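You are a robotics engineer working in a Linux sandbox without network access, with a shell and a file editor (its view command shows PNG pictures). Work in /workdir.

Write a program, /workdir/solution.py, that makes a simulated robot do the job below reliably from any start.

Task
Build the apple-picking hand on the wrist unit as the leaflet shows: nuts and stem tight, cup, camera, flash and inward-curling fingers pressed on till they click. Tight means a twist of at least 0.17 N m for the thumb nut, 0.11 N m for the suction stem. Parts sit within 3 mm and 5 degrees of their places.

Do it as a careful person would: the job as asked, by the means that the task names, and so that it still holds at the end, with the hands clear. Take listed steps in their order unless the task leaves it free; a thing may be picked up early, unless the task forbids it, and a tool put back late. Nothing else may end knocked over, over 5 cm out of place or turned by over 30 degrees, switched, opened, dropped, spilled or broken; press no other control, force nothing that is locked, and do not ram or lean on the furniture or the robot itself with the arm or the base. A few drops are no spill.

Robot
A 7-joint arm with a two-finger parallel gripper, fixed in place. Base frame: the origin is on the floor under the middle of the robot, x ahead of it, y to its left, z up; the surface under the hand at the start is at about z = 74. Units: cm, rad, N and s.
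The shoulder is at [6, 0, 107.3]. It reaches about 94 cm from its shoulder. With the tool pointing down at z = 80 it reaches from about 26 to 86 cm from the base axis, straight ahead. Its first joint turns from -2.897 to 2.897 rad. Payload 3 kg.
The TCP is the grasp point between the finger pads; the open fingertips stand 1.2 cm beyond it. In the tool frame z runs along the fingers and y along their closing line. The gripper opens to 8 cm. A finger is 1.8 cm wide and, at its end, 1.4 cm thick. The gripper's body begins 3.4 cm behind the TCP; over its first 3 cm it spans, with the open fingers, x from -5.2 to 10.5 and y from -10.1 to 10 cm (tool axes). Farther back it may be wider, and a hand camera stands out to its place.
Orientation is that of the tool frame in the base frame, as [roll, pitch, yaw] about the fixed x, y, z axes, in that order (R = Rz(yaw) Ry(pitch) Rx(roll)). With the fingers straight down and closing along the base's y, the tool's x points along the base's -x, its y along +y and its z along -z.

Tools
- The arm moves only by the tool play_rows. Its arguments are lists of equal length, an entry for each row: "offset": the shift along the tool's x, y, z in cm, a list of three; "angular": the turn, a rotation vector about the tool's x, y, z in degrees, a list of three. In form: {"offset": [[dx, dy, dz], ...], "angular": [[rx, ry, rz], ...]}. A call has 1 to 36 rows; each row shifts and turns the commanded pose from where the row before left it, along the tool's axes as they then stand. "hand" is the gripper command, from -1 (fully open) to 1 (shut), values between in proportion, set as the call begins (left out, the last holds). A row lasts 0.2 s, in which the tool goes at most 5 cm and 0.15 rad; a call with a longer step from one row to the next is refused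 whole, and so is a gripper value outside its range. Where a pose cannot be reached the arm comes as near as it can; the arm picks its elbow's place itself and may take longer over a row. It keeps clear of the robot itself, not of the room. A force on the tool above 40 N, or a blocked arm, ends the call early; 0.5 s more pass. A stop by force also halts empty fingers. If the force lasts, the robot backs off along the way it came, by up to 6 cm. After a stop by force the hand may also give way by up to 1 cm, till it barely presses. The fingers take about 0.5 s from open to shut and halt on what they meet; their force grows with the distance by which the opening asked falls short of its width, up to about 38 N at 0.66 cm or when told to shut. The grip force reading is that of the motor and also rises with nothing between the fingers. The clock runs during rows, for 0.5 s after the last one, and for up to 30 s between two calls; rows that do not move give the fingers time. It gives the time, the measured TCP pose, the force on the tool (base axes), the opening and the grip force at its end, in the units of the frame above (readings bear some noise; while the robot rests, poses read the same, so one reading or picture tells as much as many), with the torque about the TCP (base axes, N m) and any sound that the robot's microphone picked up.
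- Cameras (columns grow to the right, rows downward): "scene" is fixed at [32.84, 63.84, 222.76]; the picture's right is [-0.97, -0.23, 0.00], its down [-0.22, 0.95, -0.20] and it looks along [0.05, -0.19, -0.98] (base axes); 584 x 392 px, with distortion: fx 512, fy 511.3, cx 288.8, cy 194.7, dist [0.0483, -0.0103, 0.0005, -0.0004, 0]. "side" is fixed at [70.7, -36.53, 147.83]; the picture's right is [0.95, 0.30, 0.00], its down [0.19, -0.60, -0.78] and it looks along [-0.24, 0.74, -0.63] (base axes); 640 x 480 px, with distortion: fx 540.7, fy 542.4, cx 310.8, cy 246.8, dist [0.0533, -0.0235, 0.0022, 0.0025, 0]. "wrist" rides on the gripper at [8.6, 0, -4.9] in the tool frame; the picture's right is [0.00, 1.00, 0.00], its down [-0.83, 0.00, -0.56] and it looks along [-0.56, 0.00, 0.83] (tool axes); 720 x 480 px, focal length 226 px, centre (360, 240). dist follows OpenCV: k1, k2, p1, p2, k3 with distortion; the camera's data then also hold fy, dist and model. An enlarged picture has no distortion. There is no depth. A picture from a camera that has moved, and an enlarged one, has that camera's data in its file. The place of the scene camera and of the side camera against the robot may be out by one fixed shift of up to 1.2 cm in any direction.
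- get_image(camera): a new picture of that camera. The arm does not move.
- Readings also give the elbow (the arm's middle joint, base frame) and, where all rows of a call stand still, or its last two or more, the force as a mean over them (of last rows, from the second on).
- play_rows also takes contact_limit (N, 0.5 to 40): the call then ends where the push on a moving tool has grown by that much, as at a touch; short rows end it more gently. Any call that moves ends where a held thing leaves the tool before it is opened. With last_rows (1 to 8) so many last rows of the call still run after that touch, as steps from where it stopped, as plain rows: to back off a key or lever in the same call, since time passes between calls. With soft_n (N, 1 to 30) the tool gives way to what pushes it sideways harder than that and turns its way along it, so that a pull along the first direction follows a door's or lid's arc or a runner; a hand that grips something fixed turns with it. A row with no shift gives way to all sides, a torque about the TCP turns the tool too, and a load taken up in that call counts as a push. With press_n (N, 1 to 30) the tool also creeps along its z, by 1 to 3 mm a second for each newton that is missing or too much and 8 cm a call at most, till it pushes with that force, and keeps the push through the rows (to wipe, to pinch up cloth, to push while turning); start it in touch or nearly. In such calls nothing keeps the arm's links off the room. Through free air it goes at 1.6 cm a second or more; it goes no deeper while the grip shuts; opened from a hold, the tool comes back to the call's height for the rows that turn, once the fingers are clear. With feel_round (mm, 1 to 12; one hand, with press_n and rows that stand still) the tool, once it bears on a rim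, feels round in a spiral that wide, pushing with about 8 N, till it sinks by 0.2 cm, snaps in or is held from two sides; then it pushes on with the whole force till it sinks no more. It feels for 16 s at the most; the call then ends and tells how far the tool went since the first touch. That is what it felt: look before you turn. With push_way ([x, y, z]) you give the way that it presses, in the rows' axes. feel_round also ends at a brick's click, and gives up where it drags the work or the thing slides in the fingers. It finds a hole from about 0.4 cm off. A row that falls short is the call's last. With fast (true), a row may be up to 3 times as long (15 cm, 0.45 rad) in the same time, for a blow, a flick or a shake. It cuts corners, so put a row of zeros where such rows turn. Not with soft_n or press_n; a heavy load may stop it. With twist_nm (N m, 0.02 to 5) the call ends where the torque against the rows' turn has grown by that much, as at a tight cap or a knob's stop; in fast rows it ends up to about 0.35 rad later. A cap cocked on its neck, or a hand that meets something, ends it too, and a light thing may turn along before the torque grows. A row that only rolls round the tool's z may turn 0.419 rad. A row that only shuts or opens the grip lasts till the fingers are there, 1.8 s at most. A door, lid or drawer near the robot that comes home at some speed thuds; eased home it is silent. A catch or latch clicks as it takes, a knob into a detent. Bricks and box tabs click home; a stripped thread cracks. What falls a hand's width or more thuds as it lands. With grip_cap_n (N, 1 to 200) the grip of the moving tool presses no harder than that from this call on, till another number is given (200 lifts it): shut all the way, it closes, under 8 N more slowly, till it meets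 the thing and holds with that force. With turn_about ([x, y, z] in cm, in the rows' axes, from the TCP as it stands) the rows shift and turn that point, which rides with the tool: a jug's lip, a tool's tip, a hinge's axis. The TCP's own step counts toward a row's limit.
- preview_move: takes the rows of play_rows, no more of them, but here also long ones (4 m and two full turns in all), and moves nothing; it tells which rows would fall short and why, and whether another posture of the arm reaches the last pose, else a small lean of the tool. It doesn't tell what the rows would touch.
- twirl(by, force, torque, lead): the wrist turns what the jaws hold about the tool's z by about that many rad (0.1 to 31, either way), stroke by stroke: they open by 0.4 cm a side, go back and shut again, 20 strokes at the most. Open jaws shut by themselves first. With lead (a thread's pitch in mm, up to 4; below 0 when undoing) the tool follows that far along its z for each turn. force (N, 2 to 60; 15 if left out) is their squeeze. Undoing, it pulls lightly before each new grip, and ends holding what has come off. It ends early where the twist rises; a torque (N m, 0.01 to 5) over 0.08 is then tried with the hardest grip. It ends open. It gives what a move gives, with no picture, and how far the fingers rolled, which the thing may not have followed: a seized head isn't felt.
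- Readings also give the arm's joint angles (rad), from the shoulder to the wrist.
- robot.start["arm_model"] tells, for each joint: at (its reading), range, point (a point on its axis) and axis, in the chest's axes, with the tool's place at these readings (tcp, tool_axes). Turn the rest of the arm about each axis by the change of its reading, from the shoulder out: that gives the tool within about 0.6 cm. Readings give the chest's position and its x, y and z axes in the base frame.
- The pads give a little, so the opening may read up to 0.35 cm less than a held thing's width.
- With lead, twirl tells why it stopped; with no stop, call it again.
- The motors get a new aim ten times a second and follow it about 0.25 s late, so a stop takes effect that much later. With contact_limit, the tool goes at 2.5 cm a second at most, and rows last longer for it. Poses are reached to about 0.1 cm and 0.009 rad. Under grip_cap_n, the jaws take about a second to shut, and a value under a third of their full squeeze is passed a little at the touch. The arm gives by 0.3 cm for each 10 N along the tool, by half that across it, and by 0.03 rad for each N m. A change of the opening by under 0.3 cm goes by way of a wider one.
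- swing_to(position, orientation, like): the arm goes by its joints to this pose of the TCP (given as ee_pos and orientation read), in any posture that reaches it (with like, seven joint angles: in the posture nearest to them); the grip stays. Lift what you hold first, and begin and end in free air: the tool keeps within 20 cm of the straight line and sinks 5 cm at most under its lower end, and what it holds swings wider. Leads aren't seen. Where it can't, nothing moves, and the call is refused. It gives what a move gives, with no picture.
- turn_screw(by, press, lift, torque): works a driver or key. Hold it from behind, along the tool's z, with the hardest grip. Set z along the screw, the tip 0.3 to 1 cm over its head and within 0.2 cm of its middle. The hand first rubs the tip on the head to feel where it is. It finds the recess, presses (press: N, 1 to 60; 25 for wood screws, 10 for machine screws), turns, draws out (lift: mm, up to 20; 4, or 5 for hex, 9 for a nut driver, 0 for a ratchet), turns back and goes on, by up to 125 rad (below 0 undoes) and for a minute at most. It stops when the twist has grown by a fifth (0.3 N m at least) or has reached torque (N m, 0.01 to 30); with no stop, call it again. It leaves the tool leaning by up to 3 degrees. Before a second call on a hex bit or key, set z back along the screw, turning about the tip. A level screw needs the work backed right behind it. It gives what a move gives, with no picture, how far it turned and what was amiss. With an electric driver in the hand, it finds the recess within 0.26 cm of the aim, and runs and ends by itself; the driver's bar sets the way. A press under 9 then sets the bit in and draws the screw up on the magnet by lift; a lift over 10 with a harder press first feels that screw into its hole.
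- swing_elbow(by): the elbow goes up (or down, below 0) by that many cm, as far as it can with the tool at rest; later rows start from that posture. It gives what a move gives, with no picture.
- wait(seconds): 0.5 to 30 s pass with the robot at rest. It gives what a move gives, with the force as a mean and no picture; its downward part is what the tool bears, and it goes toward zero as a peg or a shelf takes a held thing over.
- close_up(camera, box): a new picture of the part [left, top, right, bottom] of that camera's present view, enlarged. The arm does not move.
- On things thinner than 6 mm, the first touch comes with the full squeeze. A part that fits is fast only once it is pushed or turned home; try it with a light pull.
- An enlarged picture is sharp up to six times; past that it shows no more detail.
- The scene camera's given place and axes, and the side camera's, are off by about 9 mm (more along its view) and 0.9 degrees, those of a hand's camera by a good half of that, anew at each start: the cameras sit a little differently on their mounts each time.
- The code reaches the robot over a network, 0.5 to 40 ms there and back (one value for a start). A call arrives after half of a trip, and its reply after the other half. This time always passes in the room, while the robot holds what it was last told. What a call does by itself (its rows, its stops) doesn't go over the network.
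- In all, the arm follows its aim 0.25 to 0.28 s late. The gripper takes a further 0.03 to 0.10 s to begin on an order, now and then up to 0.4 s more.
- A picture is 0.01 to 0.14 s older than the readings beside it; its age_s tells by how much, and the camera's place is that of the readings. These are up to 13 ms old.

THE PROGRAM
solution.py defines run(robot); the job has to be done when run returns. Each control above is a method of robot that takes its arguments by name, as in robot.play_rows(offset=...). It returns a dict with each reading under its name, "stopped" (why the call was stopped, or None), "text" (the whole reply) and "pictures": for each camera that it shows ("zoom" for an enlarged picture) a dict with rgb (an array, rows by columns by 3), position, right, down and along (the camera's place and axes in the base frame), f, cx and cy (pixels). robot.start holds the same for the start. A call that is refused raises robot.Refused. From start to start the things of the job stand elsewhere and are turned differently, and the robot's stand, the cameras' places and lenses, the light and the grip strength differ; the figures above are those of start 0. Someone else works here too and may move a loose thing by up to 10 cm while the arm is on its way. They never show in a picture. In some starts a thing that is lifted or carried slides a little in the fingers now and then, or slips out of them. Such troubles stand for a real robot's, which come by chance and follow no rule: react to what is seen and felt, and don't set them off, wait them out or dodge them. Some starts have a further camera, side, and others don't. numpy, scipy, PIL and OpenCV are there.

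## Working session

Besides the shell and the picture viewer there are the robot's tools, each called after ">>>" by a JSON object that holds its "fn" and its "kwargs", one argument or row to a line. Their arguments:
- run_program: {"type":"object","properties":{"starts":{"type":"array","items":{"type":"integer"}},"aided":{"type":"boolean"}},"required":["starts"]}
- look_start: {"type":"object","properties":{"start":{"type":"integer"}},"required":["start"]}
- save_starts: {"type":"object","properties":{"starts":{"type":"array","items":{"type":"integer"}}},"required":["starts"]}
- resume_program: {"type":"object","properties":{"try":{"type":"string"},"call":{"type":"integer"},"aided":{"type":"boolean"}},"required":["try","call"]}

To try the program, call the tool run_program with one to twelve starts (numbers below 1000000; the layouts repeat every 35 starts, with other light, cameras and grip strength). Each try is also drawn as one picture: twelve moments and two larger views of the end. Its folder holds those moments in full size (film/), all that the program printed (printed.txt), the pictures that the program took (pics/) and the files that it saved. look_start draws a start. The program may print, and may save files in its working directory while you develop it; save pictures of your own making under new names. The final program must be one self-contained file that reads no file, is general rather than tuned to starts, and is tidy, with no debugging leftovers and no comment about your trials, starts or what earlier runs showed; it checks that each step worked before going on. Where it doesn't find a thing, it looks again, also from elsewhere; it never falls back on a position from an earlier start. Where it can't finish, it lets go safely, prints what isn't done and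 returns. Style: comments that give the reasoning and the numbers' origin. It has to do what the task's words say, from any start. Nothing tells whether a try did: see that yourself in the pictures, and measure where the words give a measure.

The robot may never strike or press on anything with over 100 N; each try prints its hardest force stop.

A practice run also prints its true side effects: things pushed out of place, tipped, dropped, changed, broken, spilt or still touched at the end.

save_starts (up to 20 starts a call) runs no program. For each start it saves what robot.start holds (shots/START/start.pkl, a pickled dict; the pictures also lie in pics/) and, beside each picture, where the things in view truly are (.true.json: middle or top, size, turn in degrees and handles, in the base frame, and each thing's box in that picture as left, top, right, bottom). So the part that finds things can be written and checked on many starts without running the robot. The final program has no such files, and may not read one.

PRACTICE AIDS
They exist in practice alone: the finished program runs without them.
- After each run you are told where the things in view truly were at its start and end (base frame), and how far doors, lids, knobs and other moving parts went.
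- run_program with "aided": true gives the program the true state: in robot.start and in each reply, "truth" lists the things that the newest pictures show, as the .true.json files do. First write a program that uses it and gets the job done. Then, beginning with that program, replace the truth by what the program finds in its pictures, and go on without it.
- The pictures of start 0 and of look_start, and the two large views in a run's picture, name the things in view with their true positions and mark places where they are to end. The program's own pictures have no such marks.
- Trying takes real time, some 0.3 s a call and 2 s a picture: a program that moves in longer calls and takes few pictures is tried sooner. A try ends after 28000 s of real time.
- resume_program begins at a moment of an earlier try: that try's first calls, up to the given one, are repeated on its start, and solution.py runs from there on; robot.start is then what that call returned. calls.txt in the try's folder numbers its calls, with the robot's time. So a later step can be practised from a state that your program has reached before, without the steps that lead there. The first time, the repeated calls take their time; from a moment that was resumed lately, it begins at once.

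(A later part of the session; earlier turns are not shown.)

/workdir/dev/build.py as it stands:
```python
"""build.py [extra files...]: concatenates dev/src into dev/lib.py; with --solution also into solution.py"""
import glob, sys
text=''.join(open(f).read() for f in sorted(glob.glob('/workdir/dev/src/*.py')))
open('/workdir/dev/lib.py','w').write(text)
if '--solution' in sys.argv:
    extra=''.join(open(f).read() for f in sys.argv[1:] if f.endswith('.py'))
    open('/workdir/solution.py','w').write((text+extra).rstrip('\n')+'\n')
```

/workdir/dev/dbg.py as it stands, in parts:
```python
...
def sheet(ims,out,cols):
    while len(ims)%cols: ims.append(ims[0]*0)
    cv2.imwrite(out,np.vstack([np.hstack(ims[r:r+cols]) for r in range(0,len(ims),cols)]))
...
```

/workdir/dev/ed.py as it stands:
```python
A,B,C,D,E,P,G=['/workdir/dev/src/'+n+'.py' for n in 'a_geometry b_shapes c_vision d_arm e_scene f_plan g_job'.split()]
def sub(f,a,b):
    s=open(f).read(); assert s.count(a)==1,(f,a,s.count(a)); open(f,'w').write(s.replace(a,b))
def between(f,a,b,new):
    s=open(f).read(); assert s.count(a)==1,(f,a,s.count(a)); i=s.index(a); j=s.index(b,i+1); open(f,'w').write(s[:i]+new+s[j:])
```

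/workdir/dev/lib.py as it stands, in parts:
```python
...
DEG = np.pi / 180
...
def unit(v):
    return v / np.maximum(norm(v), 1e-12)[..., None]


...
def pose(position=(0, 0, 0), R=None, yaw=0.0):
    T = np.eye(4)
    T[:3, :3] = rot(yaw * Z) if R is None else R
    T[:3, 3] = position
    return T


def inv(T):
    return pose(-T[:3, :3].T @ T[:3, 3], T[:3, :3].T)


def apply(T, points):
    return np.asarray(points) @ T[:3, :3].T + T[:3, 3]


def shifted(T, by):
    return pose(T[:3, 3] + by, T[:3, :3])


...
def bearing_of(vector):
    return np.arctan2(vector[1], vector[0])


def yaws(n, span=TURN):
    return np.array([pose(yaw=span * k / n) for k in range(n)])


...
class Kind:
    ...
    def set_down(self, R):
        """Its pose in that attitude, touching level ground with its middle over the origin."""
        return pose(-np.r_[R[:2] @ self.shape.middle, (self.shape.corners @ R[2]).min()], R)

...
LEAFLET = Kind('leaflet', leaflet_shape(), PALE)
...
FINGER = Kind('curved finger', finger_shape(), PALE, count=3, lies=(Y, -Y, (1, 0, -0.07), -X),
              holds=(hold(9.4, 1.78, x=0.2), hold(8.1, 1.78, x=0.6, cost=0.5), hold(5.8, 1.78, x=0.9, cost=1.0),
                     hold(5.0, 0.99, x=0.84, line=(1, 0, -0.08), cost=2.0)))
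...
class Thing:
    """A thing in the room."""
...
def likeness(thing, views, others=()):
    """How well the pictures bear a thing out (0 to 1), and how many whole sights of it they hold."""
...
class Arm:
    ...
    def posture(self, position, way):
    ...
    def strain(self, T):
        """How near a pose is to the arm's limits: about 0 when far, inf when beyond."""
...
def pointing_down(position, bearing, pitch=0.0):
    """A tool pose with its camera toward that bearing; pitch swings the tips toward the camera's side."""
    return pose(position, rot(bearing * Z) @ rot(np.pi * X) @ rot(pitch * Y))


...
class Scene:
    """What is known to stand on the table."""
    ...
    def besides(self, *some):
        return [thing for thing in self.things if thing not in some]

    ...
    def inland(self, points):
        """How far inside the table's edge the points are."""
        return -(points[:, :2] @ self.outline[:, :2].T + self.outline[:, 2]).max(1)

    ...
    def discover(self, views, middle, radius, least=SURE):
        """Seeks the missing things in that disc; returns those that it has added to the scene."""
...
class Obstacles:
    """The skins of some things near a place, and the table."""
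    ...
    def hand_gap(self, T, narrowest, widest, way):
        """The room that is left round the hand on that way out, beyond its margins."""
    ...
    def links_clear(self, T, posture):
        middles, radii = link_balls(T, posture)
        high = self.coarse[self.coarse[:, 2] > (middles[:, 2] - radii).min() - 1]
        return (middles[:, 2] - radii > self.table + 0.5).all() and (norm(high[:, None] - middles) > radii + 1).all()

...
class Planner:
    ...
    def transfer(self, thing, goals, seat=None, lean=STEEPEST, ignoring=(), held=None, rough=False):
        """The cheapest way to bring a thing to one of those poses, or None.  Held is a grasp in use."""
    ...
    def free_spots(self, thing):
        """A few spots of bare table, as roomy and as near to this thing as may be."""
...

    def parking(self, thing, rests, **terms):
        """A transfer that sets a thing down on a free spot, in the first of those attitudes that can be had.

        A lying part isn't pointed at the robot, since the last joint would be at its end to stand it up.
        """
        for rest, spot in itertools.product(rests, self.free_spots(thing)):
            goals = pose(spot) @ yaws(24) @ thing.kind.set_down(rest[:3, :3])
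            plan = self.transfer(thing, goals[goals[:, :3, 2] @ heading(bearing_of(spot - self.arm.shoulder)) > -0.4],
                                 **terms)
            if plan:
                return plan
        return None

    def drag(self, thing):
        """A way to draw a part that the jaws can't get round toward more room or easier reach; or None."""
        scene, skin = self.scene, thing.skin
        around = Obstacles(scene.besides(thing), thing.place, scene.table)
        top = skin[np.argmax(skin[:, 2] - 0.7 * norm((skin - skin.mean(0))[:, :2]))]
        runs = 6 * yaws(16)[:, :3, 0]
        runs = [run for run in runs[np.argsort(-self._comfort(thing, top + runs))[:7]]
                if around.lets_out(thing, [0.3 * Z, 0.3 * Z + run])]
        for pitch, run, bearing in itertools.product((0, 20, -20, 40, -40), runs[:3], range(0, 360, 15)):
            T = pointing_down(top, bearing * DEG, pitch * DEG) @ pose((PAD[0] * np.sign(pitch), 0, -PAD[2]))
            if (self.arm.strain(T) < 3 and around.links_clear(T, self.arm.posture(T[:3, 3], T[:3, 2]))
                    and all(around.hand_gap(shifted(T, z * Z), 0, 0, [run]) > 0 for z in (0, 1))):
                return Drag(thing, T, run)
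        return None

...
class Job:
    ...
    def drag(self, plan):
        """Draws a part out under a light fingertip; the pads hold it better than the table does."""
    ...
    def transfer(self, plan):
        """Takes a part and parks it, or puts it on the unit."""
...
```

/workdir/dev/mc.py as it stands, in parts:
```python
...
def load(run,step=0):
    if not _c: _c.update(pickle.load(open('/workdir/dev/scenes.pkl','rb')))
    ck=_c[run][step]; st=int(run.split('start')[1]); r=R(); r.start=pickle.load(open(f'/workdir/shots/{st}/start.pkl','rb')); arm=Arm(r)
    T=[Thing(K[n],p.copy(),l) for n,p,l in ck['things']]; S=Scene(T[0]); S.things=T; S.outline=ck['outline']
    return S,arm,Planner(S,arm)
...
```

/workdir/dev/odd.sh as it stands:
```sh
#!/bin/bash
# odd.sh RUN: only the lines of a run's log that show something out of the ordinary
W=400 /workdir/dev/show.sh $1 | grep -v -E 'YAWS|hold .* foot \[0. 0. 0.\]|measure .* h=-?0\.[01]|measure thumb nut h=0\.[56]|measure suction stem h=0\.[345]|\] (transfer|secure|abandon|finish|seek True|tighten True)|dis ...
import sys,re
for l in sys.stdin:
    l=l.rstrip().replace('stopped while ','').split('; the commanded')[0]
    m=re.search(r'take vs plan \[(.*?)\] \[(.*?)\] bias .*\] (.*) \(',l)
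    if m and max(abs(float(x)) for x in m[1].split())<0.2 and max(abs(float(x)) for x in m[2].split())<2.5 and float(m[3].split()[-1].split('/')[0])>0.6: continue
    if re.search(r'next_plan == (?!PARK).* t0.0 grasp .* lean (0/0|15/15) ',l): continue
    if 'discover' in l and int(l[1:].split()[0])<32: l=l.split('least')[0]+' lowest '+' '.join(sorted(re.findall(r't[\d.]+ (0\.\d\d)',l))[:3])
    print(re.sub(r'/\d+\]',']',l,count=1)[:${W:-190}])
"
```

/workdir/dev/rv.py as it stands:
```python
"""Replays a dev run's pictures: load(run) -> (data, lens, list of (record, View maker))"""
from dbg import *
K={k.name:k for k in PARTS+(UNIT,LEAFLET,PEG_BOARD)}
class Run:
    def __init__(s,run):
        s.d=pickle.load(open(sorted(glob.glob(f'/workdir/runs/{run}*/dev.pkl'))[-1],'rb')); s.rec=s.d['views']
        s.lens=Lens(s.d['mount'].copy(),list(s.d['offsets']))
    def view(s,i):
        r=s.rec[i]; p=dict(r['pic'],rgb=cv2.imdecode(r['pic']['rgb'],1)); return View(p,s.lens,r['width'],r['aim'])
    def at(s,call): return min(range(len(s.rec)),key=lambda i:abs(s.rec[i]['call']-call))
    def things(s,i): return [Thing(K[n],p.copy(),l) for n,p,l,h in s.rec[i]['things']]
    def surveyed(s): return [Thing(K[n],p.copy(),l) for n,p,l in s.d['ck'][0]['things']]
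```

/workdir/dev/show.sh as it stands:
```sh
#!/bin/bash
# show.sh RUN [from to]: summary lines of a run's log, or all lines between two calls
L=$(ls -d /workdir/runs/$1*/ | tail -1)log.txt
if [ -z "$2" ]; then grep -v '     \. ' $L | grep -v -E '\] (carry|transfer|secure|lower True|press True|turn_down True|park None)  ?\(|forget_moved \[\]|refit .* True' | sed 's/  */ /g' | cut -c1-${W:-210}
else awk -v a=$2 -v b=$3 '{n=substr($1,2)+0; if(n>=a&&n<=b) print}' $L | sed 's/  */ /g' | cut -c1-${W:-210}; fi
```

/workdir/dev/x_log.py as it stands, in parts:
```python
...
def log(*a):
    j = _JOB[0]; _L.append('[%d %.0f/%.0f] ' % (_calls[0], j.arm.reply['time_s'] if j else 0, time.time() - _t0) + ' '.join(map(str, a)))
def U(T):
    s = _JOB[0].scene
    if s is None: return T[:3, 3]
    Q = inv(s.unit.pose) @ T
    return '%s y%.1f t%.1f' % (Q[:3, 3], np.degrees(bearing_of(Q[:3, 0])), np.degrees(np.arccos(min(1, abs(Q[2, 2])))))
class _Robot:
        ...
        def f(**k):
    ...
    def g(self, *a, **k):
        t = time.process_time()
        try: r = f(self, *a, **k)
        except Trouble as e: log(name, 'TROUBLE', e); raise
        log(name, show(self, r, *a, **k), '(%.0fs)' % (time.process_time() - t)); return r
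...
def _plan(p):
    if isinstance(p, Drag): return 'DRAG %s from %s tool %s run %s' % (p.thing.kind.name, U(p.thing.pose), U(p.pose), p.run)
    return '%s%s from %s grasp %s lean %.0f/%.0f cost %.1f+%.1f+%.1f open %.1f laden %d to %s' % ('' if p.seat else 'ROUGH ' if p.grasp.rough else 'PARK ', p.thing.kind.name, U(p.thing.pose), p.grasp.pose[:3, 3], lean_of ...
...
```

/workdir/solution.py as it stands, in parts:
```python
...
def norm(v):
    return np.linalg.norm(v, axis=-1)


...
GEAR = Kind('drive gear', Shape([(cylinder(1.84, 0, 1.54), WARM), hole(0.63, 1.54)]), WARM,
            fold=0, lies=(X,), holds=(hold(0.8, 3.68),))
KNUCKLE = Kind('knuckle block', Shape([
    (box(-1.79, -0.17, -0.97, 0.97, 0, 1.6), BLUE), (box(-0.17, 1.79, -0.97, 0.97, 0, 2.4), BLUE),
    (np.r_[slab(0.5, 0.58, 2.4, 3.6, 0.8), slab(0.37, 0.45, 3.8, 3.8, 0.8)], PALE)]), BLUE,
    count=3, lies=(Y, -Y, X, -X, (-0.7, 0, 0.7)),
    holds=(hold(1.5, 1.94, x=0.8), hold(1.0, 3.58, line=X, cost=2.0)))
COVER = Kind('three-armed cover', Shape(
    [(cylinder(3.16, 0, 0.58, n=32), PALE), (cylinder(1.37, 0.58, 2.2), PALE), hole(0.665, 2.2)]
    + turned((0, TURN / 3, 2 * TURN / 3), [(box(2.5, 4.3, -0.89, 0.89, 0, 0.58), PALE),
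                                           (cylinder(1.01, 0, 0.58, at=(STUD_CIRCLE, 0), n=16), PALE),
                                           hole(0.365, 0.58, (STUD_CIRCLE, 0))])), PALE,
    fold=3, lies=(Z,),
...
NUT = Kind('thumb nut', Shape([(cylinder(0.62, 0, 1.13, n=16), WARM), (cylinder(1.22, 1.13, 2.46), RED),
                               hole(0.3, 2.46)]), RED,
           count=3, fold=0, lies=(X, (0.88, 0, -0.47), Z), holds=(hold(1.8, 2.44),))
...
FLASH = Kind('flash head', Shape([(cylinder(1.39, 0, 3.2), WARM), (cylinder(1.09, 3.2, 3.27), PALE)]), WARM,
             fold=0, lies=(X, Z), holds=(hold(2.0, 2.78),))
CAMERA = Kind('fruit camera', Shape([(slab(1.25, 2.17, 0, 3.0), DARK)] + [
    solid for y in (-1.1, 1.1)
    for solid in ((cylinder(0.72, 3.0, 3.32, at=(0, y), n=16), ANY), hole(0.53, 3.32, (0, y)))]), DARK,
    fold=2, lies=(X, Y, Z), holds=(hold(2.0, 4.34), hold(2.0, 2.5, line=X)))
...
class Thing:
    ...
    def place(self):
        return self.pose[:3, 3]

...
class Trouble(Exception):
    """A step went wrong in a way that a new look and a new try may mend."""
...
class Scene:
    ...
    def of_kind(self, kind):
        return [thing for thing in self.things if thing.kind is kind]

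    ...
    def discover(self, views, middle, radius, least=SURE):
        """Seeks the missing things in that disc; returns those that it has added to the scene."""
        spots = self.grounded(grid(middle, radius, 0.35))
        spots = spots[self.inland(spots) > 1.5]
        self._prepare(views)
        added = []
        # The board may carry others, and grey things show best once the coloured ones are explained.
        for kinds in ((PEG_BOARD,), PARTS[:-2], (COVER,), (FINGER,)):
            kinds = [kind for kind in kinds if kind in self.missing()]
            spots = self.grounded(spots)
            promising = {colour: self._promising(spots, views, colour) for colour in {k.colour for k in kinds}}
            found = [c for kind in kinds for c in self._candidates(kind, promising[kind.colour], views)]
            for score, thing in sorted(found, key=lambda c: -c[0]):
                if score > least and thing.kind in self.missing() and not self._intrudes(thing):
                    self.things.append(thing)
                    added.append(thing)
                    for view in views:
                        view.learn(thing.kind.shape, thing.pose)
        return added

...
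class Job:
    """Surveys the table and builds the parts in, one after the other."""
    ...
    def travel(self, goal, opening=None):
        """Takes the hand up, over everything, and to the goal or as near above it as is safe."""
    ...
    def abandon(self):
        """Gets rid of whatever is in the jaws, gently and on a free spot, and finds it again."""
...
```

```bash
cd /workdir/dev; export OMP_NUM_THREADS=1 OPENBLAS_NUM_THREADS=1; cat > e2.py <<'E'
from ed import *
between(P, "    def parking(self, thing, rests, **terms):", "    def drag(", '''    def _has_room(self, T, around, opening):
        """Whether the hand takes that pose with ease and gets out of it upward."""
        return (self.arm.strain(T) < 2.5 and around.links_clear(T, self.arm.posture(T[:3, 3], T[:3, 2]))
                and around.hand_gap(T, opening, opening, [Z]) > 0)

    def parking(self, thing, rests, **terms):
        """A transfer that sets a thing down on a free spot, in the first of those attitudes that can be had.

        A part is stood up by a hand that leans over its top end, camera first; a lying one is pointed to suit.
        """
        for rest, spot in itertools.product(rests, self.free_spots(thing)):
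            goals = pose(spot) @ yaws(24) @ thing.kind.set_down(rest[:3, :3])
            if abs(rest[2, 2]) < 0.8:
                around = Obstacles(self.scene.besides(thing), spot)
                goals = goals[[self._has_room(pointing_down(spot + Z, bearing_of(T[:3, 2]), -30 * DEG), around, 4.0)
                               for T in goals]]
            plan = len(goals) and self.transfer(thing, goals, **terms)
            if plan:
                return plan
        return None

''')
sub(P, '''            if (self.arm.strain(T) < 3 and around.links_clear(T, self.arm.posture(T[:3, 3], T[:3, 2]))
                    and all(around.hand_gap(shifted(T, z * Z), 0, 0, [run]) > 0 for z in (0, 1))):
''', '''            if self._has_room(T, around, 0) and all(around.hand_gap(shifted(T, z * Z), 0, 0, [run]) > 0 for z in (0, 1)):
''')
E
python3 e2.py; cd ..; python3 dev/build.py --solution; (timeout 560 python3 dev/t_mc.py 25,29,3,4,5,35,37,39,53,57,58,61,73,84,87,93 > /tmp/s1.txt 2>&1 &  timeout 500 python3 dev/t_mc.py 140 230 > /tmp/s2.txt 2>&1; wait); cat /tmp/s1.txt | cut -c1-200;  cat /tmp/s2.txt | grep -E 'BAD|Error|P90.*P90' | cut -c1-200; wc -l /tmp/s2.txt
```

```text
25 ok  start10 7 mb nut [1. 0. 0.] [16.3  5.4  1.2] r68 P90[0/0] P0[45/35+10] S[0/0] 4s
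29 ok  start17 14 finger [0. 1. 0.] [20.3  0.5  1. ] r76 P90[0/0] P0[30/60] S[0/0] 4s
3 ok  start4 12 finger [0. 1. 0.] [  3.8 -10.9   1. ] r52 R90[12/12] P0[30/60] S[0/0] 26s
4 ok  start3 10 camera [0. 0. 1.] [11.8  4.8  1.7] r70 R180[0/0] P90[45/5+40] P0[30/50+10] S[0/0] 23s
5 ok  start10 10 camera [1. 0. 0.] [11.8 -7.9  1.2] r54 R90[0/0] P0[30/50+10] S[0/0] 12s
35 ok  start10 1  block [-0. -1. -0.] [-8.1 12.   1. ] r69 R90[12/12] P0[30/30+30] S[0/0] 15s
37 ok  start15 2  block [-1. -0. -0.] [-2.8 -6.5  2.6] r60 R90[24/24] S[60/30] 15s
39 ok  start17 14 finger [ 1.   0.  -0.1] [21.9 -0.6  1.4] r76 R86[24/24] P0[26/60] S[0/0] 14s
53 ok  start4 11 h head [1. 0. 0.] [12.5  1.6  1.4] r66 R90[12/12] P0[30/50+10] S[0/0] 10s
57 ok  start15 0 e gear [1. 0. 0.] [-13.4   2.7   1.8] r70 R90[0/0] ock:P0[0/0] S[60/30] 11s
58 ok  start16 7 mb nut [1. 0. 0.] [ 3.5 -9.2  1.2] r52 R90[24/24] P0[30/50+10] S[0/0] 9s
61 ok  start11 6 mb nut [1. 0. 0.] [ 5.8 -8.7  1.2] r46 R90[24/24] P0[30/50+10] S[0/0] 8s
73 ok  start4 12 finger [-0. -1. -0.] [  0.2 -13.    1. ] r49 R90[38/38] P0[30/60] S[0/0] 25s
84 ok  start3 9 on cup [1. 0. 0.] [-12.   -4.9   1.8] r60 R90[0/0] P0[30/50+10] S[0/0] 9s
87 ok  start15 9 on cup [1. 0. 0.] [-11.1   0.8   1.8] r68 R90[38/38] P0[45/35+10] S[0/0] 17s
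93 ok  start4 14 finger [ 1.   0.  -0.1] [30.  15.   1.4] r85 D20 R86[24/24] P0[26/60] S[0/0] 34s
150 BAD start2 7 mb nut [-0. -0. -1.] [8.1 3.  2. ] r62 FAIL 45s
153 BAD start4 10 camera [1. 0. 0.] [-8.  -3.8  2. ] r58 FAIL 34s
156 BAD start13 14 finger [0. 1. 0.] [39.7 18.9  1. ] r89 FAIL 20s
171 BAD start11 11 h head [-0. -0. -1.] [ 7.1 -2.4  2.4] r53 FAIL 24s
172 BAD start19 5 mb nut [-0. -0. -1.] [6.2 1.2 2. ] r65 FAIL 46s
183 BAD start4 14 finger [-1. -0. -0.] [-1.4  5.3  2. ] r67 FAIL 33s
44 /tmp/s2.txt
```

```bash
cd /workdir; export OMP_NUM_THREADS=1 OPENBLAS_NUM_THREADS=1; W=200 dev/show.sh 017_start17 | tail -22; cat dev/t_b.py
```

```text
[885 1406/2149] transfer TROUBLE a curved finger had to be found again
[885 1406/2159] next_plan == ROUGH curved finger from [48.16 7.01 0.99] y157.3 t90.0 grasp [ 0.35 -1. 9.34] lean 40/40 cost 3.8+5.5+3.2 open 6.3 laden 1 to [ 38.92 -17.67 0.99] y67.3 t90.0 (10s)
[895 1444/2184] take vs plan [ 0.02 0. -0.02] [ 0. -0. -0.] bias [0. 0. 0.] [0. 0. 0.] 0.08/0.7 0.05/0.7 0.15/0.8 0.04/0.7 0.25/0.8 0.07/0.7 (1s)
[899 1454/2197] hold curved finger foot [0. 0. 0.] turn [0. 0. 0.] 0.05/0.7 0.09/0.8 0.05/0.7 0.05/0.7 0.04/0.7 0.03/0.7 0.05/0.8 0.04/0.9 0.06/0.8 0.05/0.7 0.04/0.7 0.01/0.6
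[899 1454/2197] carry TROUBLE the curved finger is not seen in the fingers
[899 1454/2197] transfer TROUBLE the curved finger is not seen in the fingers
[912 1485/2235] discover least 0.58 (8s)
[912 1485/2243] discover least 0.47 (8s)
[938 1528/2407] discover least 0.58 finger [14.8 47.3 0.99] y-103.8 t90.0 0.76 (106s)
[938 1528/2407] seek True (125s)
[938 1528/2407] abandon None (126s)
[944 1573/2491] discover least 0.58 (24s)
[944 1573/2528] discover least 0.47 (26s)
[970 1629/2701] discover least 0.58 finger [18.82 43.09 0.99] y-102.6 t87.4 0.74 (108s)
[970 1629/2701] seek True (161s)
[976 1673/2769] discover least 0.58 (23s)
[976 1673/2792] discover least 0.47 (23s)
[1002 1728/2986] discover least 0.58 finger [14.79 47.27 0.99] y-105.0 t90.0 0.74 (113s)
[1002 1728/2986] seek True (162s)
[1002 1728/2998] next_plan None (368s)
[1003 1728/3016] GAVE UP curved finger ['[ 0.09 4.41 13.61] y45.0 t0', '[-3.87 -2.23 13.61] y165.0 t0', '[ 36.21 -23.53 0.91] y-50.0 t90']
[1004 1763/3019] finish None (0s)
from rv import *
ims=[]
for a in sys.argv[1:]:
    run,calls=a.split(':'); R=Run(run)
    for c in calls.split(','):
        i=R.at(int(c)); r=R.rec[i]; T=R.things(i); h=[t for t,x in zip(T,r['things']) if x[3]]
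        v=R.view(i)
        im=overlay([v],h,None,w=460)[0]; cv2.putText(im,'%s %d w%.2f'%(run,r['call'],r['width']),(3,14),0,0.5,(0,255,255),1); ims.append(im)
sheet(ims,'/tmp/o.png',4)
```

```bash
cd /workdir; export OMP_NUM_THREADS=1 OPENBLAS_NUM_THREADS=1; cat > /tmp/f.py <<'E'
import sys; sys.path.insert(0,'/workdir/dev')
from rv import *
R=Run('017_start17'); ck=pickle.load(open('/workdir/dev/scenes.pkl','rb'))['017_start17'][0]
idx=[i for i,r in enumerate(R.rec) if 900<=r['call']<=938]; print([R.rec[i]['call'] for i in idx])
T=R.things(idx[0]); print([(t.kind.name[-6:],t.loose) for t in T if t.kind is FINGER])
S=Scene(T[0]); S.things=[t for t in T if t.kind is not LEAFLET]+[Thing(LEAFLET,ck['things'][1][1])]; S.outline=ck['outline']
V=[R.view(i) for i in idx]; near=V[0].aim.copy(); near[2]=S.table; print(apply(inv(S.unit.pose),near), S.inland(S.at(36.2,-23.5)[None]))
for views,m,r in ((V[:3],near,17),([V[3:][i] for i in (0,2,5,7,9,11,13,16)],S.unit.place,62)):
    t0=time.time(); f=S.discover(views,m,r)
    print([(apply(inv(S.unit.pose),t.middle).round(1),round(likeness(t,views,S.besides(t))[0],2)) for t in f],time.time()-t0); S.things=S.besides(*f)
sheet([cv2.resize(cv2.imdecode(R.rec[i]['pic']['rgb'],1)[...,::-1],(600,400)) for i in idx[:3]],'/tmp/o.png',3)
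E
python3 /tmp/f.py
```

```text
[908, 910, 912, 914, 915, 917, 918, 919, 921, 922, 924, 925, 927, 928, 930, 931, 933, 934, 935, 937, 938]
[('finger', False), ('finger', False)]
[ 35.35 -16.99   0.  ] [1.49]
[(array([ 36.2, -23.5,   1. ]), np.float64(0.81))] 7.574190139770508
[(array([ 36.1, -23.5,   1. ]), np.float64(0.74))] 60.20174264907837
```

```bash
cd /workdir/dev; cat > e2.py <<'E'
from ed import *
sub(E, "spots = spots[self.inland(spots) > 1.5]", "spots = spots[self.inland(spots) > 1]")
E
python3 e2.py; cd ..; python3 - <<'E'
import pickle,numpy as np
d=pickle.load(open('/workdir/dev/scenes.pkl','rb'))
for k,v in d.items(): print(k,v[0]['things'][0][1][:2,3].round(1),end='; ')
E
cat > /tmp/x_drop2.py <<'E'


# ---- practice only: short builds with parts let go on their way, and drags
_DROPS = {(48.1, 41.0): {4: 0.0, 5: 0.3, 6: 0.55}, (73, -5.0): {2: 0.6, 4: 0.2, 5: 0.5, 6: 0.0}, (61.9, 40.8): {1: 0.5, 4: 0.4, 5: 0.0, 6: 0.6},
          (45.4, -44.7): {0: 0.6, 3: 0.6, 4: 0.6, 5: 0.65, 6: 0.1}, (68.0, -5.0): 'drag', (54.5, 35.2): 'drag'}
_done = set()
def seats(f=seats):
    s = f(); return s[:4] + s[-3:]
def _truth(j, name):
    r = j.arm.robot.get_image(camera='scene'); t = r.get('truth', []); t = t['things'] if isinstance(t, dict) else t
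    return ['%s y%s t%s' % (apply(inv(j.scene.unit.pose), x['centre']), x['yaw'], x['tilt']) for x in t if x['name'] == name]
def _mine(j): return _DROPS[min(_DROPS, key=lambda k: norm(np.array(k) - j.scene.unit.place[:2]))]
def _carry(self, plan, f=Job.carry):
    n = len(self.built); D = _mine(self)
    if D != 'drag' and n in D and n not in _done and plan.seat:
        _done.add(n); arm = self.arm; share = D[n]
        a, b = arm.at @ self.in_hand, plan.put.part
        T = pose((1 - share) * a[:3, 3] + share * b[:3, 3], (b if share > 0.5 else a)[:3, :3]) @ inv(self.in_hand)
        self.travel(T); arm.rest(4, opening=8.0); arm.rest(5, opening=0.0)
        log('DROPPED', plan.thing.kind.name, 'from', U(arm.at @ self.in_hand), 'to', _truth(self, plan.thing.kind.name))
        raise Trouble('dropped on purpose')
    return f(self, plan)
Job.carry = _carry
def _drags(self):
    for kind in (GEAR, KNUCKLE, NUT, CAMERA, COVER, FLASH, FINGER, FINGER, FINGER):
        things = sorted(self.scene.of_kind(kind), key=lambda t: (t.upright, -norm((t.place - self.arm.shoulder)[:2])))
        plan = things and self.planner.drag(things[0]); log('DRAGTEST', kind.name, plan and _plan(plan), _truth(self, kind.name))
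        if plan:
            try: self.drag(plan)
            except Trouble as e: log('after', e, _truth(self, kind.name))
    for kind in (FINGER, FINGER, FINGER, KNUCKLE, CAMERA, NUT):     # rough grasps, also aslant
        things = sorted(self.scene.of_kind(kind), key=lambda t: (t.upright, -norm((t.place - self.arm.shoulder)[:2])))
        if not things: continue
        t = things[0]; keep = rough_grasps; want = (0.5, 0.8, 1.0, 0.2, 0.2, 0.4)[len(_done)]; _done.add(len(_done))
        off = lambda g: np.arcsin(min(1, abs(g.pose[2, 1]))) if not t.upright else np.arcsin(min(np.abs(g.pose[:2, 1])))
        globals()['rough_grasps'] = lambda th: [g for g in keep(th) if off(g) > want]
        plan = self.planner.parking(t, [t.pose], rough=True); globals()['rough_grasps'] = keep
        log('ROUGHTEST', kind.name, plan and (_plan(plan), off(plan.grasp) / DEG), _truth(self, kind.name))
        try:
            if plan: self.transfer(plan)
        except Trouble as e:
            log('trouble', e)
            if self.held: self.abandon()
        log('after', _truth(self, kind.name))
def _step2(self, seat, f=Job.step):
    if _mine(self) == 'drag':
        _drags(self); return False
    if not f(self, seat):
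        log('GAVE UP', seat.kind.name, _truth(self, seat.kind.name)); self.built.append((seat, self.scene.unit))
    return True
Job.step = _step2
def _seek(self, kind, near=None, f=Job.seek):
    self.fails = getattr(self, 'fails', {}); k = (kind.name, len(self.built))
    if self.fails.get(k, 0) >= 1: return False
    r = f(self, kind, near); self.fails[k] = self.fails.get(k, 0) + (not r); return r
Job.seek = _seek
E
cp /tmp/x_drop2.py dev/x_drop2.py; python3 dev/build.py --solution dev/x_log.py /tmp/x_drop2.py; python3 -m py_compile solution.py; rm -rf bak/src_0530; cp -r dev/src bak/src_0530
```

```text
013_start1 [44.6 37.5]; 013_start6 [43. 45.]; 014_start11 [48.1 33.9]; 014_start19 [51.6 44.6]; 014_start2 [48.1 41. ]; 014_start4 [68.  -4.9]; 015_start10 [ 63.1 -10. ]; 015_start13 [ 44.5 -44.5]; 015_start15 [73. -5.]; 015_start16 [55.2 34. ]; 015_start17 [62.2 41. ]; 015_start3 [51.6 44.6]; 016_start12 [51.7 37.4]; 016_start4 [68.  -5.1]; 016_start5 [41.1 48. ]; 016_start7 [55.2 33.9]; 016_start8 [51.6 30.4]; 016_start9 [48.1 33.9]; 017_start10 [ 63. -10.]; 017_start13 [ 44.5 -44.5]; 017_start15 [73. -5.]; 017_start16 [55.2 34. ]; 017_start17 [62.2 41. ]; 017_start3 [51.6 44.6]; 
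```

>>> {"fn": "run_program", "kwargs": {
  "starts": [2,15,17,13,4,16],
  "aided": true
}}

```text
start 2: the simulator could not run this start; take another

start 15: the program ran to its end; ended at 754 s after 465 calls; force stops 0; side effects: none; picture: runs/018_start15/film.png
truly, at the start (base frame, cm): drive gear middle [66.4, 10.2, 74.8], turned -6.0 degrees; knuckle block middle [52.3, 14.4, 75.9], turned 129.0 degrees; knuckle block middle [90.2, -7.4, 75.9], turned -67.0 degrees; knuckle block middle [59.4, 35.7, 75.9], turned 48.0 degrees; three-armed cover middle [87.0, 12.8, 75.1], turned 85.0 degrees; thumb nut middle [54.5, -32.7, 75.2], turned 168.0 degrees; thumb nut middle [68.9, -37.8, 75.2], turned 148.0 degrees; thumb nut middle [90.8, -19.5, 75.2], turned 35.0 degrees; suction stem middle [72.5, 7.9, 75.6], turned -134.0 degrees; suction cup middle [67.8, 17.4, 75.4], turned 151.0 degrees; fruit camera middle [60.4, 2.5, 75.6], turned 1.0 degrees; flash head middle [58.4, -20.8, 75.6], turned 73.0 degrees; curved finger middle [85.2, -0.8, 79.4], turned -84.0 degrees; curved finger middle [68.5, -24.6, 79.4], turned -124.0 degrees; curved finger middle [64.1, -17.2, 79.4], turned 13.0 degrees
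truly, at the end (base frame, cm): drive gear middle [73.0, -5.0, 80.6], turned -75.0 degrees; knuckle block middle [71.1, -1.7, 81.7], turned 119.0 degrees; knuckle block middle [76.6, -5.0, 81.7], turned 0.0 degrees; knuckle block middle [71.1, -8.3, 81.7], turned -120.0 degrees; three-armed cover middle [87.0, 12.8, 75.1], turned 85.0 degrees; thumb nut middle [54.5, -32.7, 75.2], turned 168.0 degrees; thumb nut middle [68.9, -37.8, 75.2], turned 148.0 degrees; thumb nut middle [90.8, -19.5, 75.2], turned 35.0 degrees; suction stem middle [72.5, 7.9, 75.6], turned -134.0 degrees; suction cup middle [67.8, 17.4, 75.4], turned 151.0 degrees; fruit camera middle [57.9, 24.0, 75.6], turned 75.0 degrees; flash head middle [58.5, -21.1, 75.6], turned 79.0 degrees; curved finger middle [70.7, -9.0, 87.6], turned -120.0 degrees; curved finger middle [70.8, -1.0, 87.6], turned 119.0 degrees; curved finger middle [77.4, -5.0, 87.6], turned 3.0 degrees
knuckle block: dropped on purpose
knuckle block: stopped while travelling: stopped in row 2: the held thing left the tool; the commanded pose is now the measured one
curved finger: dropped on purpose
curved finger: dropped on purpose
curved finger: dropped on purpose
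The hand is built.
robot 754 s, real 1292 s, cpu 172 s, 465 calls, 120 pictures

start 17: the program ran to its end; ended at 1073 s after 564 calls; force stops 0; side effects: none; picture: runs/018_start17/film.png
truly, at the start (base frame, cm): drive gear middle [34.6, 55.7, 74.8], turned 137.0 degrees; knuckle block middle [61.5, 60.0, 75.9], turned -49.0 degrees; knuckle block middle [52.5, 49.9, 75.9], turned -84.0 degrees; knuckle block middle [45.1, 44.5, 75.9], turned 36.0 degrees; three-armed cover middle [34.7, 69.4, 75.1], turned -41.0 degrees; thumb nut middle [64.4, 29.5, 75.2], turned -42.0 degrees; thumb nut middle [75.4, 15.4, 75.2], turned -145.0 degrees; thumb nut middle [72.5, 5.6, 75.2], turned 37.0 degrees; suction stem middle [56.0, 62.1, 75.6], turned -101.0 degrees; suction cup middle [43.9, 52.2, 75.4], turned 68.0 degrees; fruit camera middle [45.6, 36.5, 75.6], turned -128.0 degrees; flash head middle [65.3, 21.3, 75.6], turned 174.0 degrees; curved finger middle [78.8, 6.1, 79.4], turned -71.0 degrees; curved finger middle [70.2, 52.2, 79.4], turned 88.0 degrees; curved finger middle [93.3, 14.1, 79.4], turned 170.0 degrees
truly, at the end (base frame, cm): drive gear middle [62.2, 41.0, 80.6], turned 108.0 degrees; knuckle block middle [63.3, 37.3, 81.7], turned -75.0 degrees; knuckle block middle [64.8, 43.6, 81.7], turned 44.0 degrees; knuckle block middle [58.5, 42.0, 81.7], turned 165.0 degrees; three-armed cover middle [34.7, 69.4, 75.1], turned -41.0 degrees; thumb nut middle [64.4, 29.5, 75.2], turned -42.0 degrees; thumb nut middle [75.4, 15.4, 75.2], turned -145.0 degrees; thumb nut middle [72.5, 5.6, 75.2], turned 37.0 degrees; suction stem middle [56.0, 62.1, 75.6], turned -101.0 degrees; suction cup middle [29.3, 51.9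, 75.4], turned 39.0 degrees; fruit camera middle [45.6, 36.5, 75.6], turned -128.0 degrees; flash head middle [65.3, 21.3, 75.6], turned 174.0 degrees; curved finger middle [57.7, 42.2, 87.6], turned 165.0 degrees; curved finger middle [65.4, 44.2, 87.6], turned 45.0 degrees; curved finger middle [63.5, 36.5, 87.6], turned -74.0 degrees
knuckle block: dropped on purpose
curved finger: dropped on purpose
curved finger: dropped on purpose
curved finger: dropped on purpose
The hand is built.
robot 1073 s, real 7377 s, cpu 5239 s, 564 calls, 211 pictures

start 13: the simulator could not run this start; take another

start 4: the program ran to its end; ended at 561 s after 290 calls; force stops 0; side effects: none; picture: runs/018_start4/film.png
truly, at the start (base frame, cm): drive gear middle [80.1, 5.8, 74.8], turned 86.0 degrees; knuckle block middle [51.4, 24.5, 75.9], turned -146.0 degrees; knuckle block middle [68.3, 15.3, 75.9], turned -36.0 degrees; knuckle block middle [78.6, 31.6, 75.9], turned -96.0 degrees; three-armed cover middle [79.5, -14.4, 75.1], turned -86.0 degrees; thumb nut middle [60.5, -30.0, 75.2], turned -169.0 degrees; thumb nut middle [74.5, -47.3, 75.2], turned 123.0 degrees; thumb nut middle [55.4, -20.4, 75.2], turned 156.0 degrees; suction stem middle [55.4, 19.4, 75.6], turned 38.0 degrees; suction cup middle [52.0, 8.7, 75.4], turned 100.0 degrees; fruit camera middle [55.8, 0.0, 75.6], turned -85.0 degrees; flash head middle [67.0, -25.9, 75.6], turned -107.0 degrees; curved finger middle [51.5, -6.7, 79.4], turned 121.0 degrees; curved finger middle [80.8, -43.8, 79.4], turned 83.0 degrees; curved finger middle [83.5, -23.1, 79.4], turned 70.0 degrees
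truly, at the end (base frame, cm): drive gear middle [81.0, 15.4, 74.8], turned 93.0 degrees; knuckle block middle [51.4, 24.5, 75.9], turned -146.0 degrees; knuckle block middle [68.3, 15.3, 75.9], turned -36.0 degrees; knuckle block middle [61.0, 41.8, 75.9], turned -3.0 degrees; three-armed cover middle [76.2, -17.7, 75.1], turned -86.0 degrees; thumb nut middle [60.5, -30.0, 75.2], turned -169.0 degrees; thumb nut middle [63.1, -40.0, 75.2], turned 129.0 degrees; thumb nut middle [55.4, -20.4, 75.2], turned 156.0 degrees; suction stem middle [55.4, 19.4, 75.6], turned 38.0 degrees; suction cup middle [52.0, 8.7, 75.4], turned 100.0 degrees; fruit camera middle [68.9, 30.1, 75.6], turned 49.0 degrees; flash head middle [63.5, -22.4, 75.6], turned -106.0 degrees; curved finger middle [51.5, -6.7, 79.4], turned 121.0 degrees; curved finger middle [53.2, -48.1, 75.0], turned -121.0 degrees; curved finger middle [83.5, -23.1, 79.4], turned 70.0 degrees
Not done: drive gear, knuckle block, knuckle block, knuckle block, curved finger, curved finger, curved finger
robot 560 s, real 888 s, cpu 140 s, 290 calls, 70 pictures

start 16: the program ran to its end; ended at 641 s after 306 calls; force stops 0; side effects: none; picture: runs/018_start16/film.png
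truly, at the start (base frame, cm): drive gear middle [43.0, 61.7, 74.8], turned 100.0 degrees; knuckle block middle [35.9, 64.4, 75.9], turned 39.0 degrees; knuckle block middle [39.0, 39.0, 75.9], turned -123.0 degrees; knuckle block middle [30.1, 37.3, 75.9], turned -137.0 degrees; three-armed cover middle [53.0, 55.1, 75.1], turned 156.0 degrees; thumb nut middle [63.0, 13.2, 75.2], turned 119.0 degrees; thumb nut middle [92.3, 5.7, 75.2], turned -157.0 degrees; thumb nut middle [69.1, -2.3, 75.2], turned 145.0 degrees; suction stem middle [36.1, 25.6, 75.6], turned 169.0 degrees; suction cup middle [28.3, 52.6, 75.4], turned 174.0 degrees; fruit camera middle [67.4, 42.4, 75.6], turned -52.0 degrees; flash head middle [71.9, 5.4, 75.6], turned -163.0 degrees; curved finger middle [84.8, 6.3, 79.4], turned 18.0 degrees; curved finger middle [67.6, 28.1, 79.4], turned -50.0 degrees; curved finger middle [77.5, 22.7, 80.6], turned -56.0 degrees
truly, at the end (base frame, cm): drive gear middle [39.5, 58.2, 74.8], turned 100.0 degrees; knuckle block middle [24.1, 67.1, 75.9], turned 39.0 degrees; knuckle block middle [39.0, 39.0, 75.9], turned -123.0 degrees; knuckle block middle [30.1, 37.3, 75.9], turned -137.0 degrees; three-armed cover middle [49.2, 53.6, 75.1], turned 156.0 degrees; thumb nut middle [63.0, 13.2, 75.2], turned 119.0 degrees; thumb nut middle [76.2, -9.1, 75.2], turned 128.0 degrees; thumb nut middle [69.1, -2.3, 75.2], turned 145.0 degrees; suction stem middle [36.1, 25.6, 75.6], turned 169.0 degrees; suction cup middle [28.3, 52.6, 75.4], turned 174.0 degrees; fruit camera middle [52.1, 15.1, 75.6], turned 150.0 degrees; flash head middle [71.6, 8.7, 75.6], turned -162.0 degrees; curved finger middle [12.2, 59.0, 75.2], turned 135.0 degrees;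 curved finger middle [67.6, 28.1, 79.4], turned -50.0 degrees; curved finger middle [77.5, 22.7, 80.6], turned -56.0 degrees; peg board middle [78.2, 20.7, 75.1], turned -40.0 degrees
Not done: drive gear, knuckle block, knuckle block, knuckle block, curved finger, curved finger, curved finger
robot 641 s, real 1154 s, cpu 239 s, 306 calls, 73 pictures
```

```bash
cd /workdir; ls runs/018*; W=200 dev/odd.sh 018_start17 | cut -c1-200; awk '{ if (match($0,/\(([0-9]+)s\)$/)) { s=substr($0,RSTART+1,RLENGTH-3)+0; if (s>60) print } }' runs/018_start17/log.txt | cut -c1-160; dmesg 2>/dev/null | tail -5; free -m
```

```text
runs/018_start13:
pics
printed.txt
solution.py

runs/018_start15:
calls.txt
dev.pkl
film
film.png
log.txt
pics
printed.txt
solution.py

runs/018_start16:
calls.txt
dev.pkl
film
film.png
log.txt
pics
printed.txt
solution.py

runs/018_start17:
calls.txt
dev.pkl
film
film.png
log.txt
pics
printed.txt
solution.py

runs/018_start2:
pics
printed.txt
solution.py

runs/018_start4:
calls.txt
dev.pkl
film
film.png
log.txt
pics
printed.txt
solution.py
[26 31] discover  lowest 0.72 0.76 0.77
[26 31] survey unit [62.22 41.04 74.02] -44.97 mount [ 0.6 -0.13 -0.45] [-5.08 -5.9 2.39] missing [] (80s)
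[50 97] next_plan == PARK knuckle block from [-13.2 -0.58 0. ] y-39.5 t0.0 grasp [ 0. -0.6 2.04] lean 30/30 cost 2.6+4.8+2.4 open 5.2 laden 2 to [-31.12 -15.54 0. ] y-60.0 t0.0 (3s)
[90 157] DROPPED knuckle block from [-15.83 -5.86 12.39] y-59.8 t0.3 to ['[-13.91 12.91 1.88] y-49.0 t0', '[-16.96 -3.28 0.98] y145.0 t90', '[-14.56 -9.65 1.88] y36.0 t0']
[96 167] discover least 0.58 block [-16.64 -5.11 0.97] y-169.2 t90.0 0.76 (6s)
[96 167] next_plan == PARK suction cup from [-20.77 -4.96 0. ] y45.0 t0.0 grasp [0. 0. 2.4] lean 0/0 cost 0.1+0.1+0.4 open 5.2 laden 1 to [-31.12 -15.54 0. ] y150.0 t0.0 (14s)
[118 216] next_plan == PARK knuckle block from [-16.64 -5.11 0.97] y-169.2 t90.0 grasp [0. 1.16 0.69] lean 15/5 cost 2.4+3.3+1.4 open 5.2 laden 1 to [-47.89 -15.05 1.37] y-120.0 t80.0 (6s)
[141 255] next_plan == PARK knuckle block from [-47.72 -15.21 0.97] y-119.6 t90.0 grasp [0. 1.04 1.6 ] lean 30/30 cost 2.4+3.0+5.2 open 5.2 laden 1 to [-48.56 -14.11 0.48] y-90.0 t30.0 (1s)
[216 366] next_plan == PARK knuckle block from [-13.91 12.94 0. ] y-3.9 t0.0 grasp [ 0. -0.6 2.04] lean 30/30 cost 2.6+5.6+2.4 open 4.4 laden 1 to [-24.04 -2.81 0. ] y-105.0 t0.0 (2s)
[227 382] take vs plan [ 0.03 -0.02 0.24] [-0.14 0. 0.24] bias [-0.03 0. 0.03] [-0. 0.36 0. ] 0.85/1.0 0.86/1.0 (1s)
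[278 450] DROPPED curved finger from [-1.35 9.84 12.45] y133.2 t0.1 to ['[ 36.42 -13. 5.38] y-71.0 t0', '[-1.33 9.79 5.38] y87.0 t0', '[41.02 2.91 5.38] y170.0 t0']
[284 460] discover least 0.58 finger [-1.36 9.75 0. ] y132.7 t0.0 0.73 (4s)
[322 509] DROPPED curved finger from [ 36.45 -13.05 12.44] y-26.9 t0.1 to ['[ 36.56 -13.14 5.38] y-71.0 t0', '[ 0.01 4.49 13.58] y45.0 t0', '[41.02 2.91 5.38] y170.0 t0']
[328 522] discover least 0.58 finger [41. 2.81 0. ] y-144.3 t0.0 0.78 (3s)
[334 564] discover least 0.58 finger [41. 2.84 0. ] y-144.8 t0.0 0.76; finger [ 36.54 -13.13 0. ] y-26.4 t0.0 0.73 (3s)
[366 603] rummage curved finger True [-0.01 4.54 8.25] y90.1 t0.2 0.81/2.5 0.30/4.2 0.50/2.0 (1025s)
[389 663] next_plan == curved finger from [41. 2.84 0. ] y-144.8 t0.0 grasp [0.35 0. 9.66] lean 30/30 cost 0.1+4.1+2.4 open 3.4 laden 1 to [ 4.01 -2.33 8.2 ] y-30.0 t0.0 (131s)
[404 714] DROPPED curved finger from [18.82 -0.11 12.53] y-30.1 t0.3 to ['[-4.02 -2.37 13.58] y165.0 t0', '[ 0.01 4.49 13.58] y45.0 t0', '[18.89 -0.26 5.38] y-74.0 t0']
[437 752] rummage curved finger True [-0.01 4.53 8.24] y90.3 t0.3 0.79/1.9 0.71/2.8 (985s)
[443 796] discover least 0.47 finger [-8.26 22.67 0.26] y-90.9 t89.4 0.57 (9s)
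[475 850] rummage curved finger True [-4.01 -2.36 8.23] y-149.3 t0.1 0.81/1.9 0.80/2.7 (870s)
[507 948] discover least 0.58 finger [18.89 -0.22 0. ] y-29.4 t0.0 0.73 (24s)
[539 1012] rummage curved finger True [0.01 4.52 8.26] y90.1 t0.2 0.81/1.9 (1007s)
[26 31/287] discover least 0.58  board [27.51  8.5   0.  ] y-179.9 t0.0 0.72; mb nut [27.46 -8.78  0.  ] y45.0 t0.0 0.85; mb nut [ 9.74 -6.61  0.  ] y45.0 t0.0 
[26 31/288] survey unit [62.22 41.04 74.02] -44.97 mount [ 0.6  -0.13 -0.45] [-5.08 -5.9   2.39] missing [] (80s)
[366 603/2881] rummage curved finger True [-0.01  4.54  8.25] y90.1 t0.2 0.81/2.5 0.30/4.2 0.50/2.0 (1025s)
[366 603/2881] seek True (1029s)
[366 603/3056] next_plan == curved finger from [ 36.54 -13.13   0.  ] y-26.4 t0.0 grasp [0.2 0.  9.4] lean 0/0 cost 0.0+0.1+0.2 open 3.4 laden 1 to [-3.97 -2.36
[389 663/3304] next_plan == curved finger from [41.    2.84  0.  ] y-144.8 t0.0 grasp [0.35 0.   9.66] lean 30/30 cost 0.1+4.1+2.4 open 3.4 laden 1 to [ 4.01 -2
[437 752/4507] rummage curved finger True [-0.01  4.53  8.24] y90.3 t0.3 0.79/1.9 0.71/2.8 (985s)
[437 752/4507] seek True (989s)
[437 752/4507] abandon None (989s)
[475 850/5710] rummage curved finger True [-4.01 -2.36  8.23] y-149.3 t0.1 0.81/1.9 0.80/2.7 (870s)
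[475 850/5710] seek True (874s)
[539 1012/7121] rummage curved finger True [0.01 4.52 8.26] y90.1 t0.2 0.81/1.9 (1007s)
[539 1012/7121] seek True (1012s)
[539 1012/7303] next_plan == curved finger from [18.89 -0.22  0.  ] y-29.4 t0.0 grasp [0.2 0.  9.4] lean 0/0 cost 0.0+0.1+0.1 open 3.4 laden 1 to [ 4.01 -2.33  
               total        used        free      shared  buff/cache   available
Mem:            3987         368        3510          13         345        3618
Swap:              0           0           0
```

```bash
cd /workdir; W=230 dev/show.sh 018_start17 296 390 | grep -v ' \. ' | cut -c1-230; cat runs/018_start13/printed.txt runs/018_start2/printed.txt; ls runs/018_start13/pics runs/018_start2/pics | wc -l
```

```text
[298 480/817] hold curved finger foot [0. 0. 0.] turn [0. 0. 0.] 0.83/1.0
[298 480/817] carry (0s)
[302 486/825] lower True (0s)
[303 487/828] press True (0s)
[306 492/832] transfer (1s)
[307 492/834] measure curved finger h=0.01 [0.04 4.57 8.2 ] y89.8 t0.0 d=[-0.03 0.03 0. ] 0.84/1.0 (0s)
[307 492/834] secure (0s)
[307 492/834] next_plan == curved finger from [ 36.41 -12.98 0. ] y-26.8 t0.0 grasp [0.2 0. 9.4] lean 0/0 cost 0.0+0.1+0.2 open 3.4 laden 1 to [-3.97 -2.36 8.2 ] y-150.0 t0.0 (0s)
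[309 495/839] forget_moved [] 0.63/0.2 0.84/1.0 0.73/1.0 0.76/1.0 (0s)
[311 496/841] refit curved finger True [-0.07 -0.01 0. ] 0.6 0.89/1.0
[317 503/851] take vs plan [ 0.15 -0. 0.07] [-0. 0. 0.51] bias [ 0.05 -0. -0.19] [ 0. -0.99 -0. ] 0.71/1.0 0.82/1.0 (1s)
[322 509/859] DROPPED curved finger from [ 36.45 -13.05 12.44] y-26.9 t0.1 to ['[ 36.56 -13.14 5.38] y-71.0 t0', '[ 0.01 4.49 13.58] y45.0 t0', '[41.02 2.91 5.38] y170.0 t0']
[322 509/859] transfer TROUBLE dropped on purpose
[328 522/878] discover least 0.58 finger [41. 2.81 0. ] y-144.3 t0.0 0.78 (3s)
[328 522/878] seek True (3s)
[328 522/878] abandon None (3s)
[334 564/1391] discover least 0.58 finger [41. 2.84 0. ] y-144.8 t0.0 0.76; finger [ 36.54 -13.13 0. ] y-26.4 t0.0 0.73 (3s)
[334 564/1391] seek True (3s)
[340 578/1407] discover least 0.58 (0s)
[340 578/1407] discover least 0.47 (0s)
[366 603/1459] forget_moved [] 0.84/4.1 0.85/6.0 0.80/4.3 0.81/4.0 0.78/3.8 0.79/5.2 0.76/3.4 0.82/3.7 0.81/1.7 0.73/3.7 (1s)
[366 603/1459] discover least 0.58 (0s)
[366 603/1460] discover least 0.47 (0s)
[366 603/2881] rummage curved finger True [-0.01 4.54 8.25] y90.1 t0.2 0.81/2.5 0.30/4.2 0.50/2.0 (1025s)
[366 603/2881] seek True (1029s)
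[366 603/3056] next_plan == curved finger from [ 36.54 -13.13 0. ] y-26.4 t0.0 grasp [0.2 0. 9.4] lean 0/0 cost 0.0+0.1+0.2 open 3.4 laden 1 to [-3.97 -2.36 8.2 ] y-150.0 t0.0 (1505s)
[368 636/3072] forget_moved [] 0.46/0.1 0.81/1.0 0.76/1.0 0.84/1.0 (0s)
[370 637/3074] refit curved finger True [-0.01 0.08 0. ] 0.3 0.86/1.0
[376 645/3082] take vs plan [-0.06 0.01 0.02] [-0. -0. 0.41] bias [ 0.04 0. -0.07] [-0. -0.52 0. ] 0.83/1.0 0.87/1.0 (1s)
[380 651/3093] hold curved finger foot [0. 0. 0.] turn [0. 0. 0.] 0.75/1.0
[380 651/3093] carry (0s)
[384 657/3100] lower True (0s)
[385 658/3103] press True (0s)
[388 663/3108] transfer (1s)
[389 663/3110] measure curved finger h=0.03 [-3.94 -2.36 8.2 ] y-150.0 t0.0 d=[ 0.02 -0.02 0. ] 0.83/1.0 (0s)
[389 663/3110] secure (0s)
[389 663/3304] next_plan == curved finger from [41. 2.84 0. ] y-144.8 t0.0 grasp [0.35 0. 9.66] lean 30/30 cost 0.1+4.1+2.4 open 3.4 laden 1 to [ 4.01 -2.33 8.2 ] y-30.0 t0.0 (131s)
drive gear: dropped on purpose
knuckle block: dropped on purpose
curved finger: dropped on purpose
No curved finger can be reached.
curved finger: dropped on purpose
371
```

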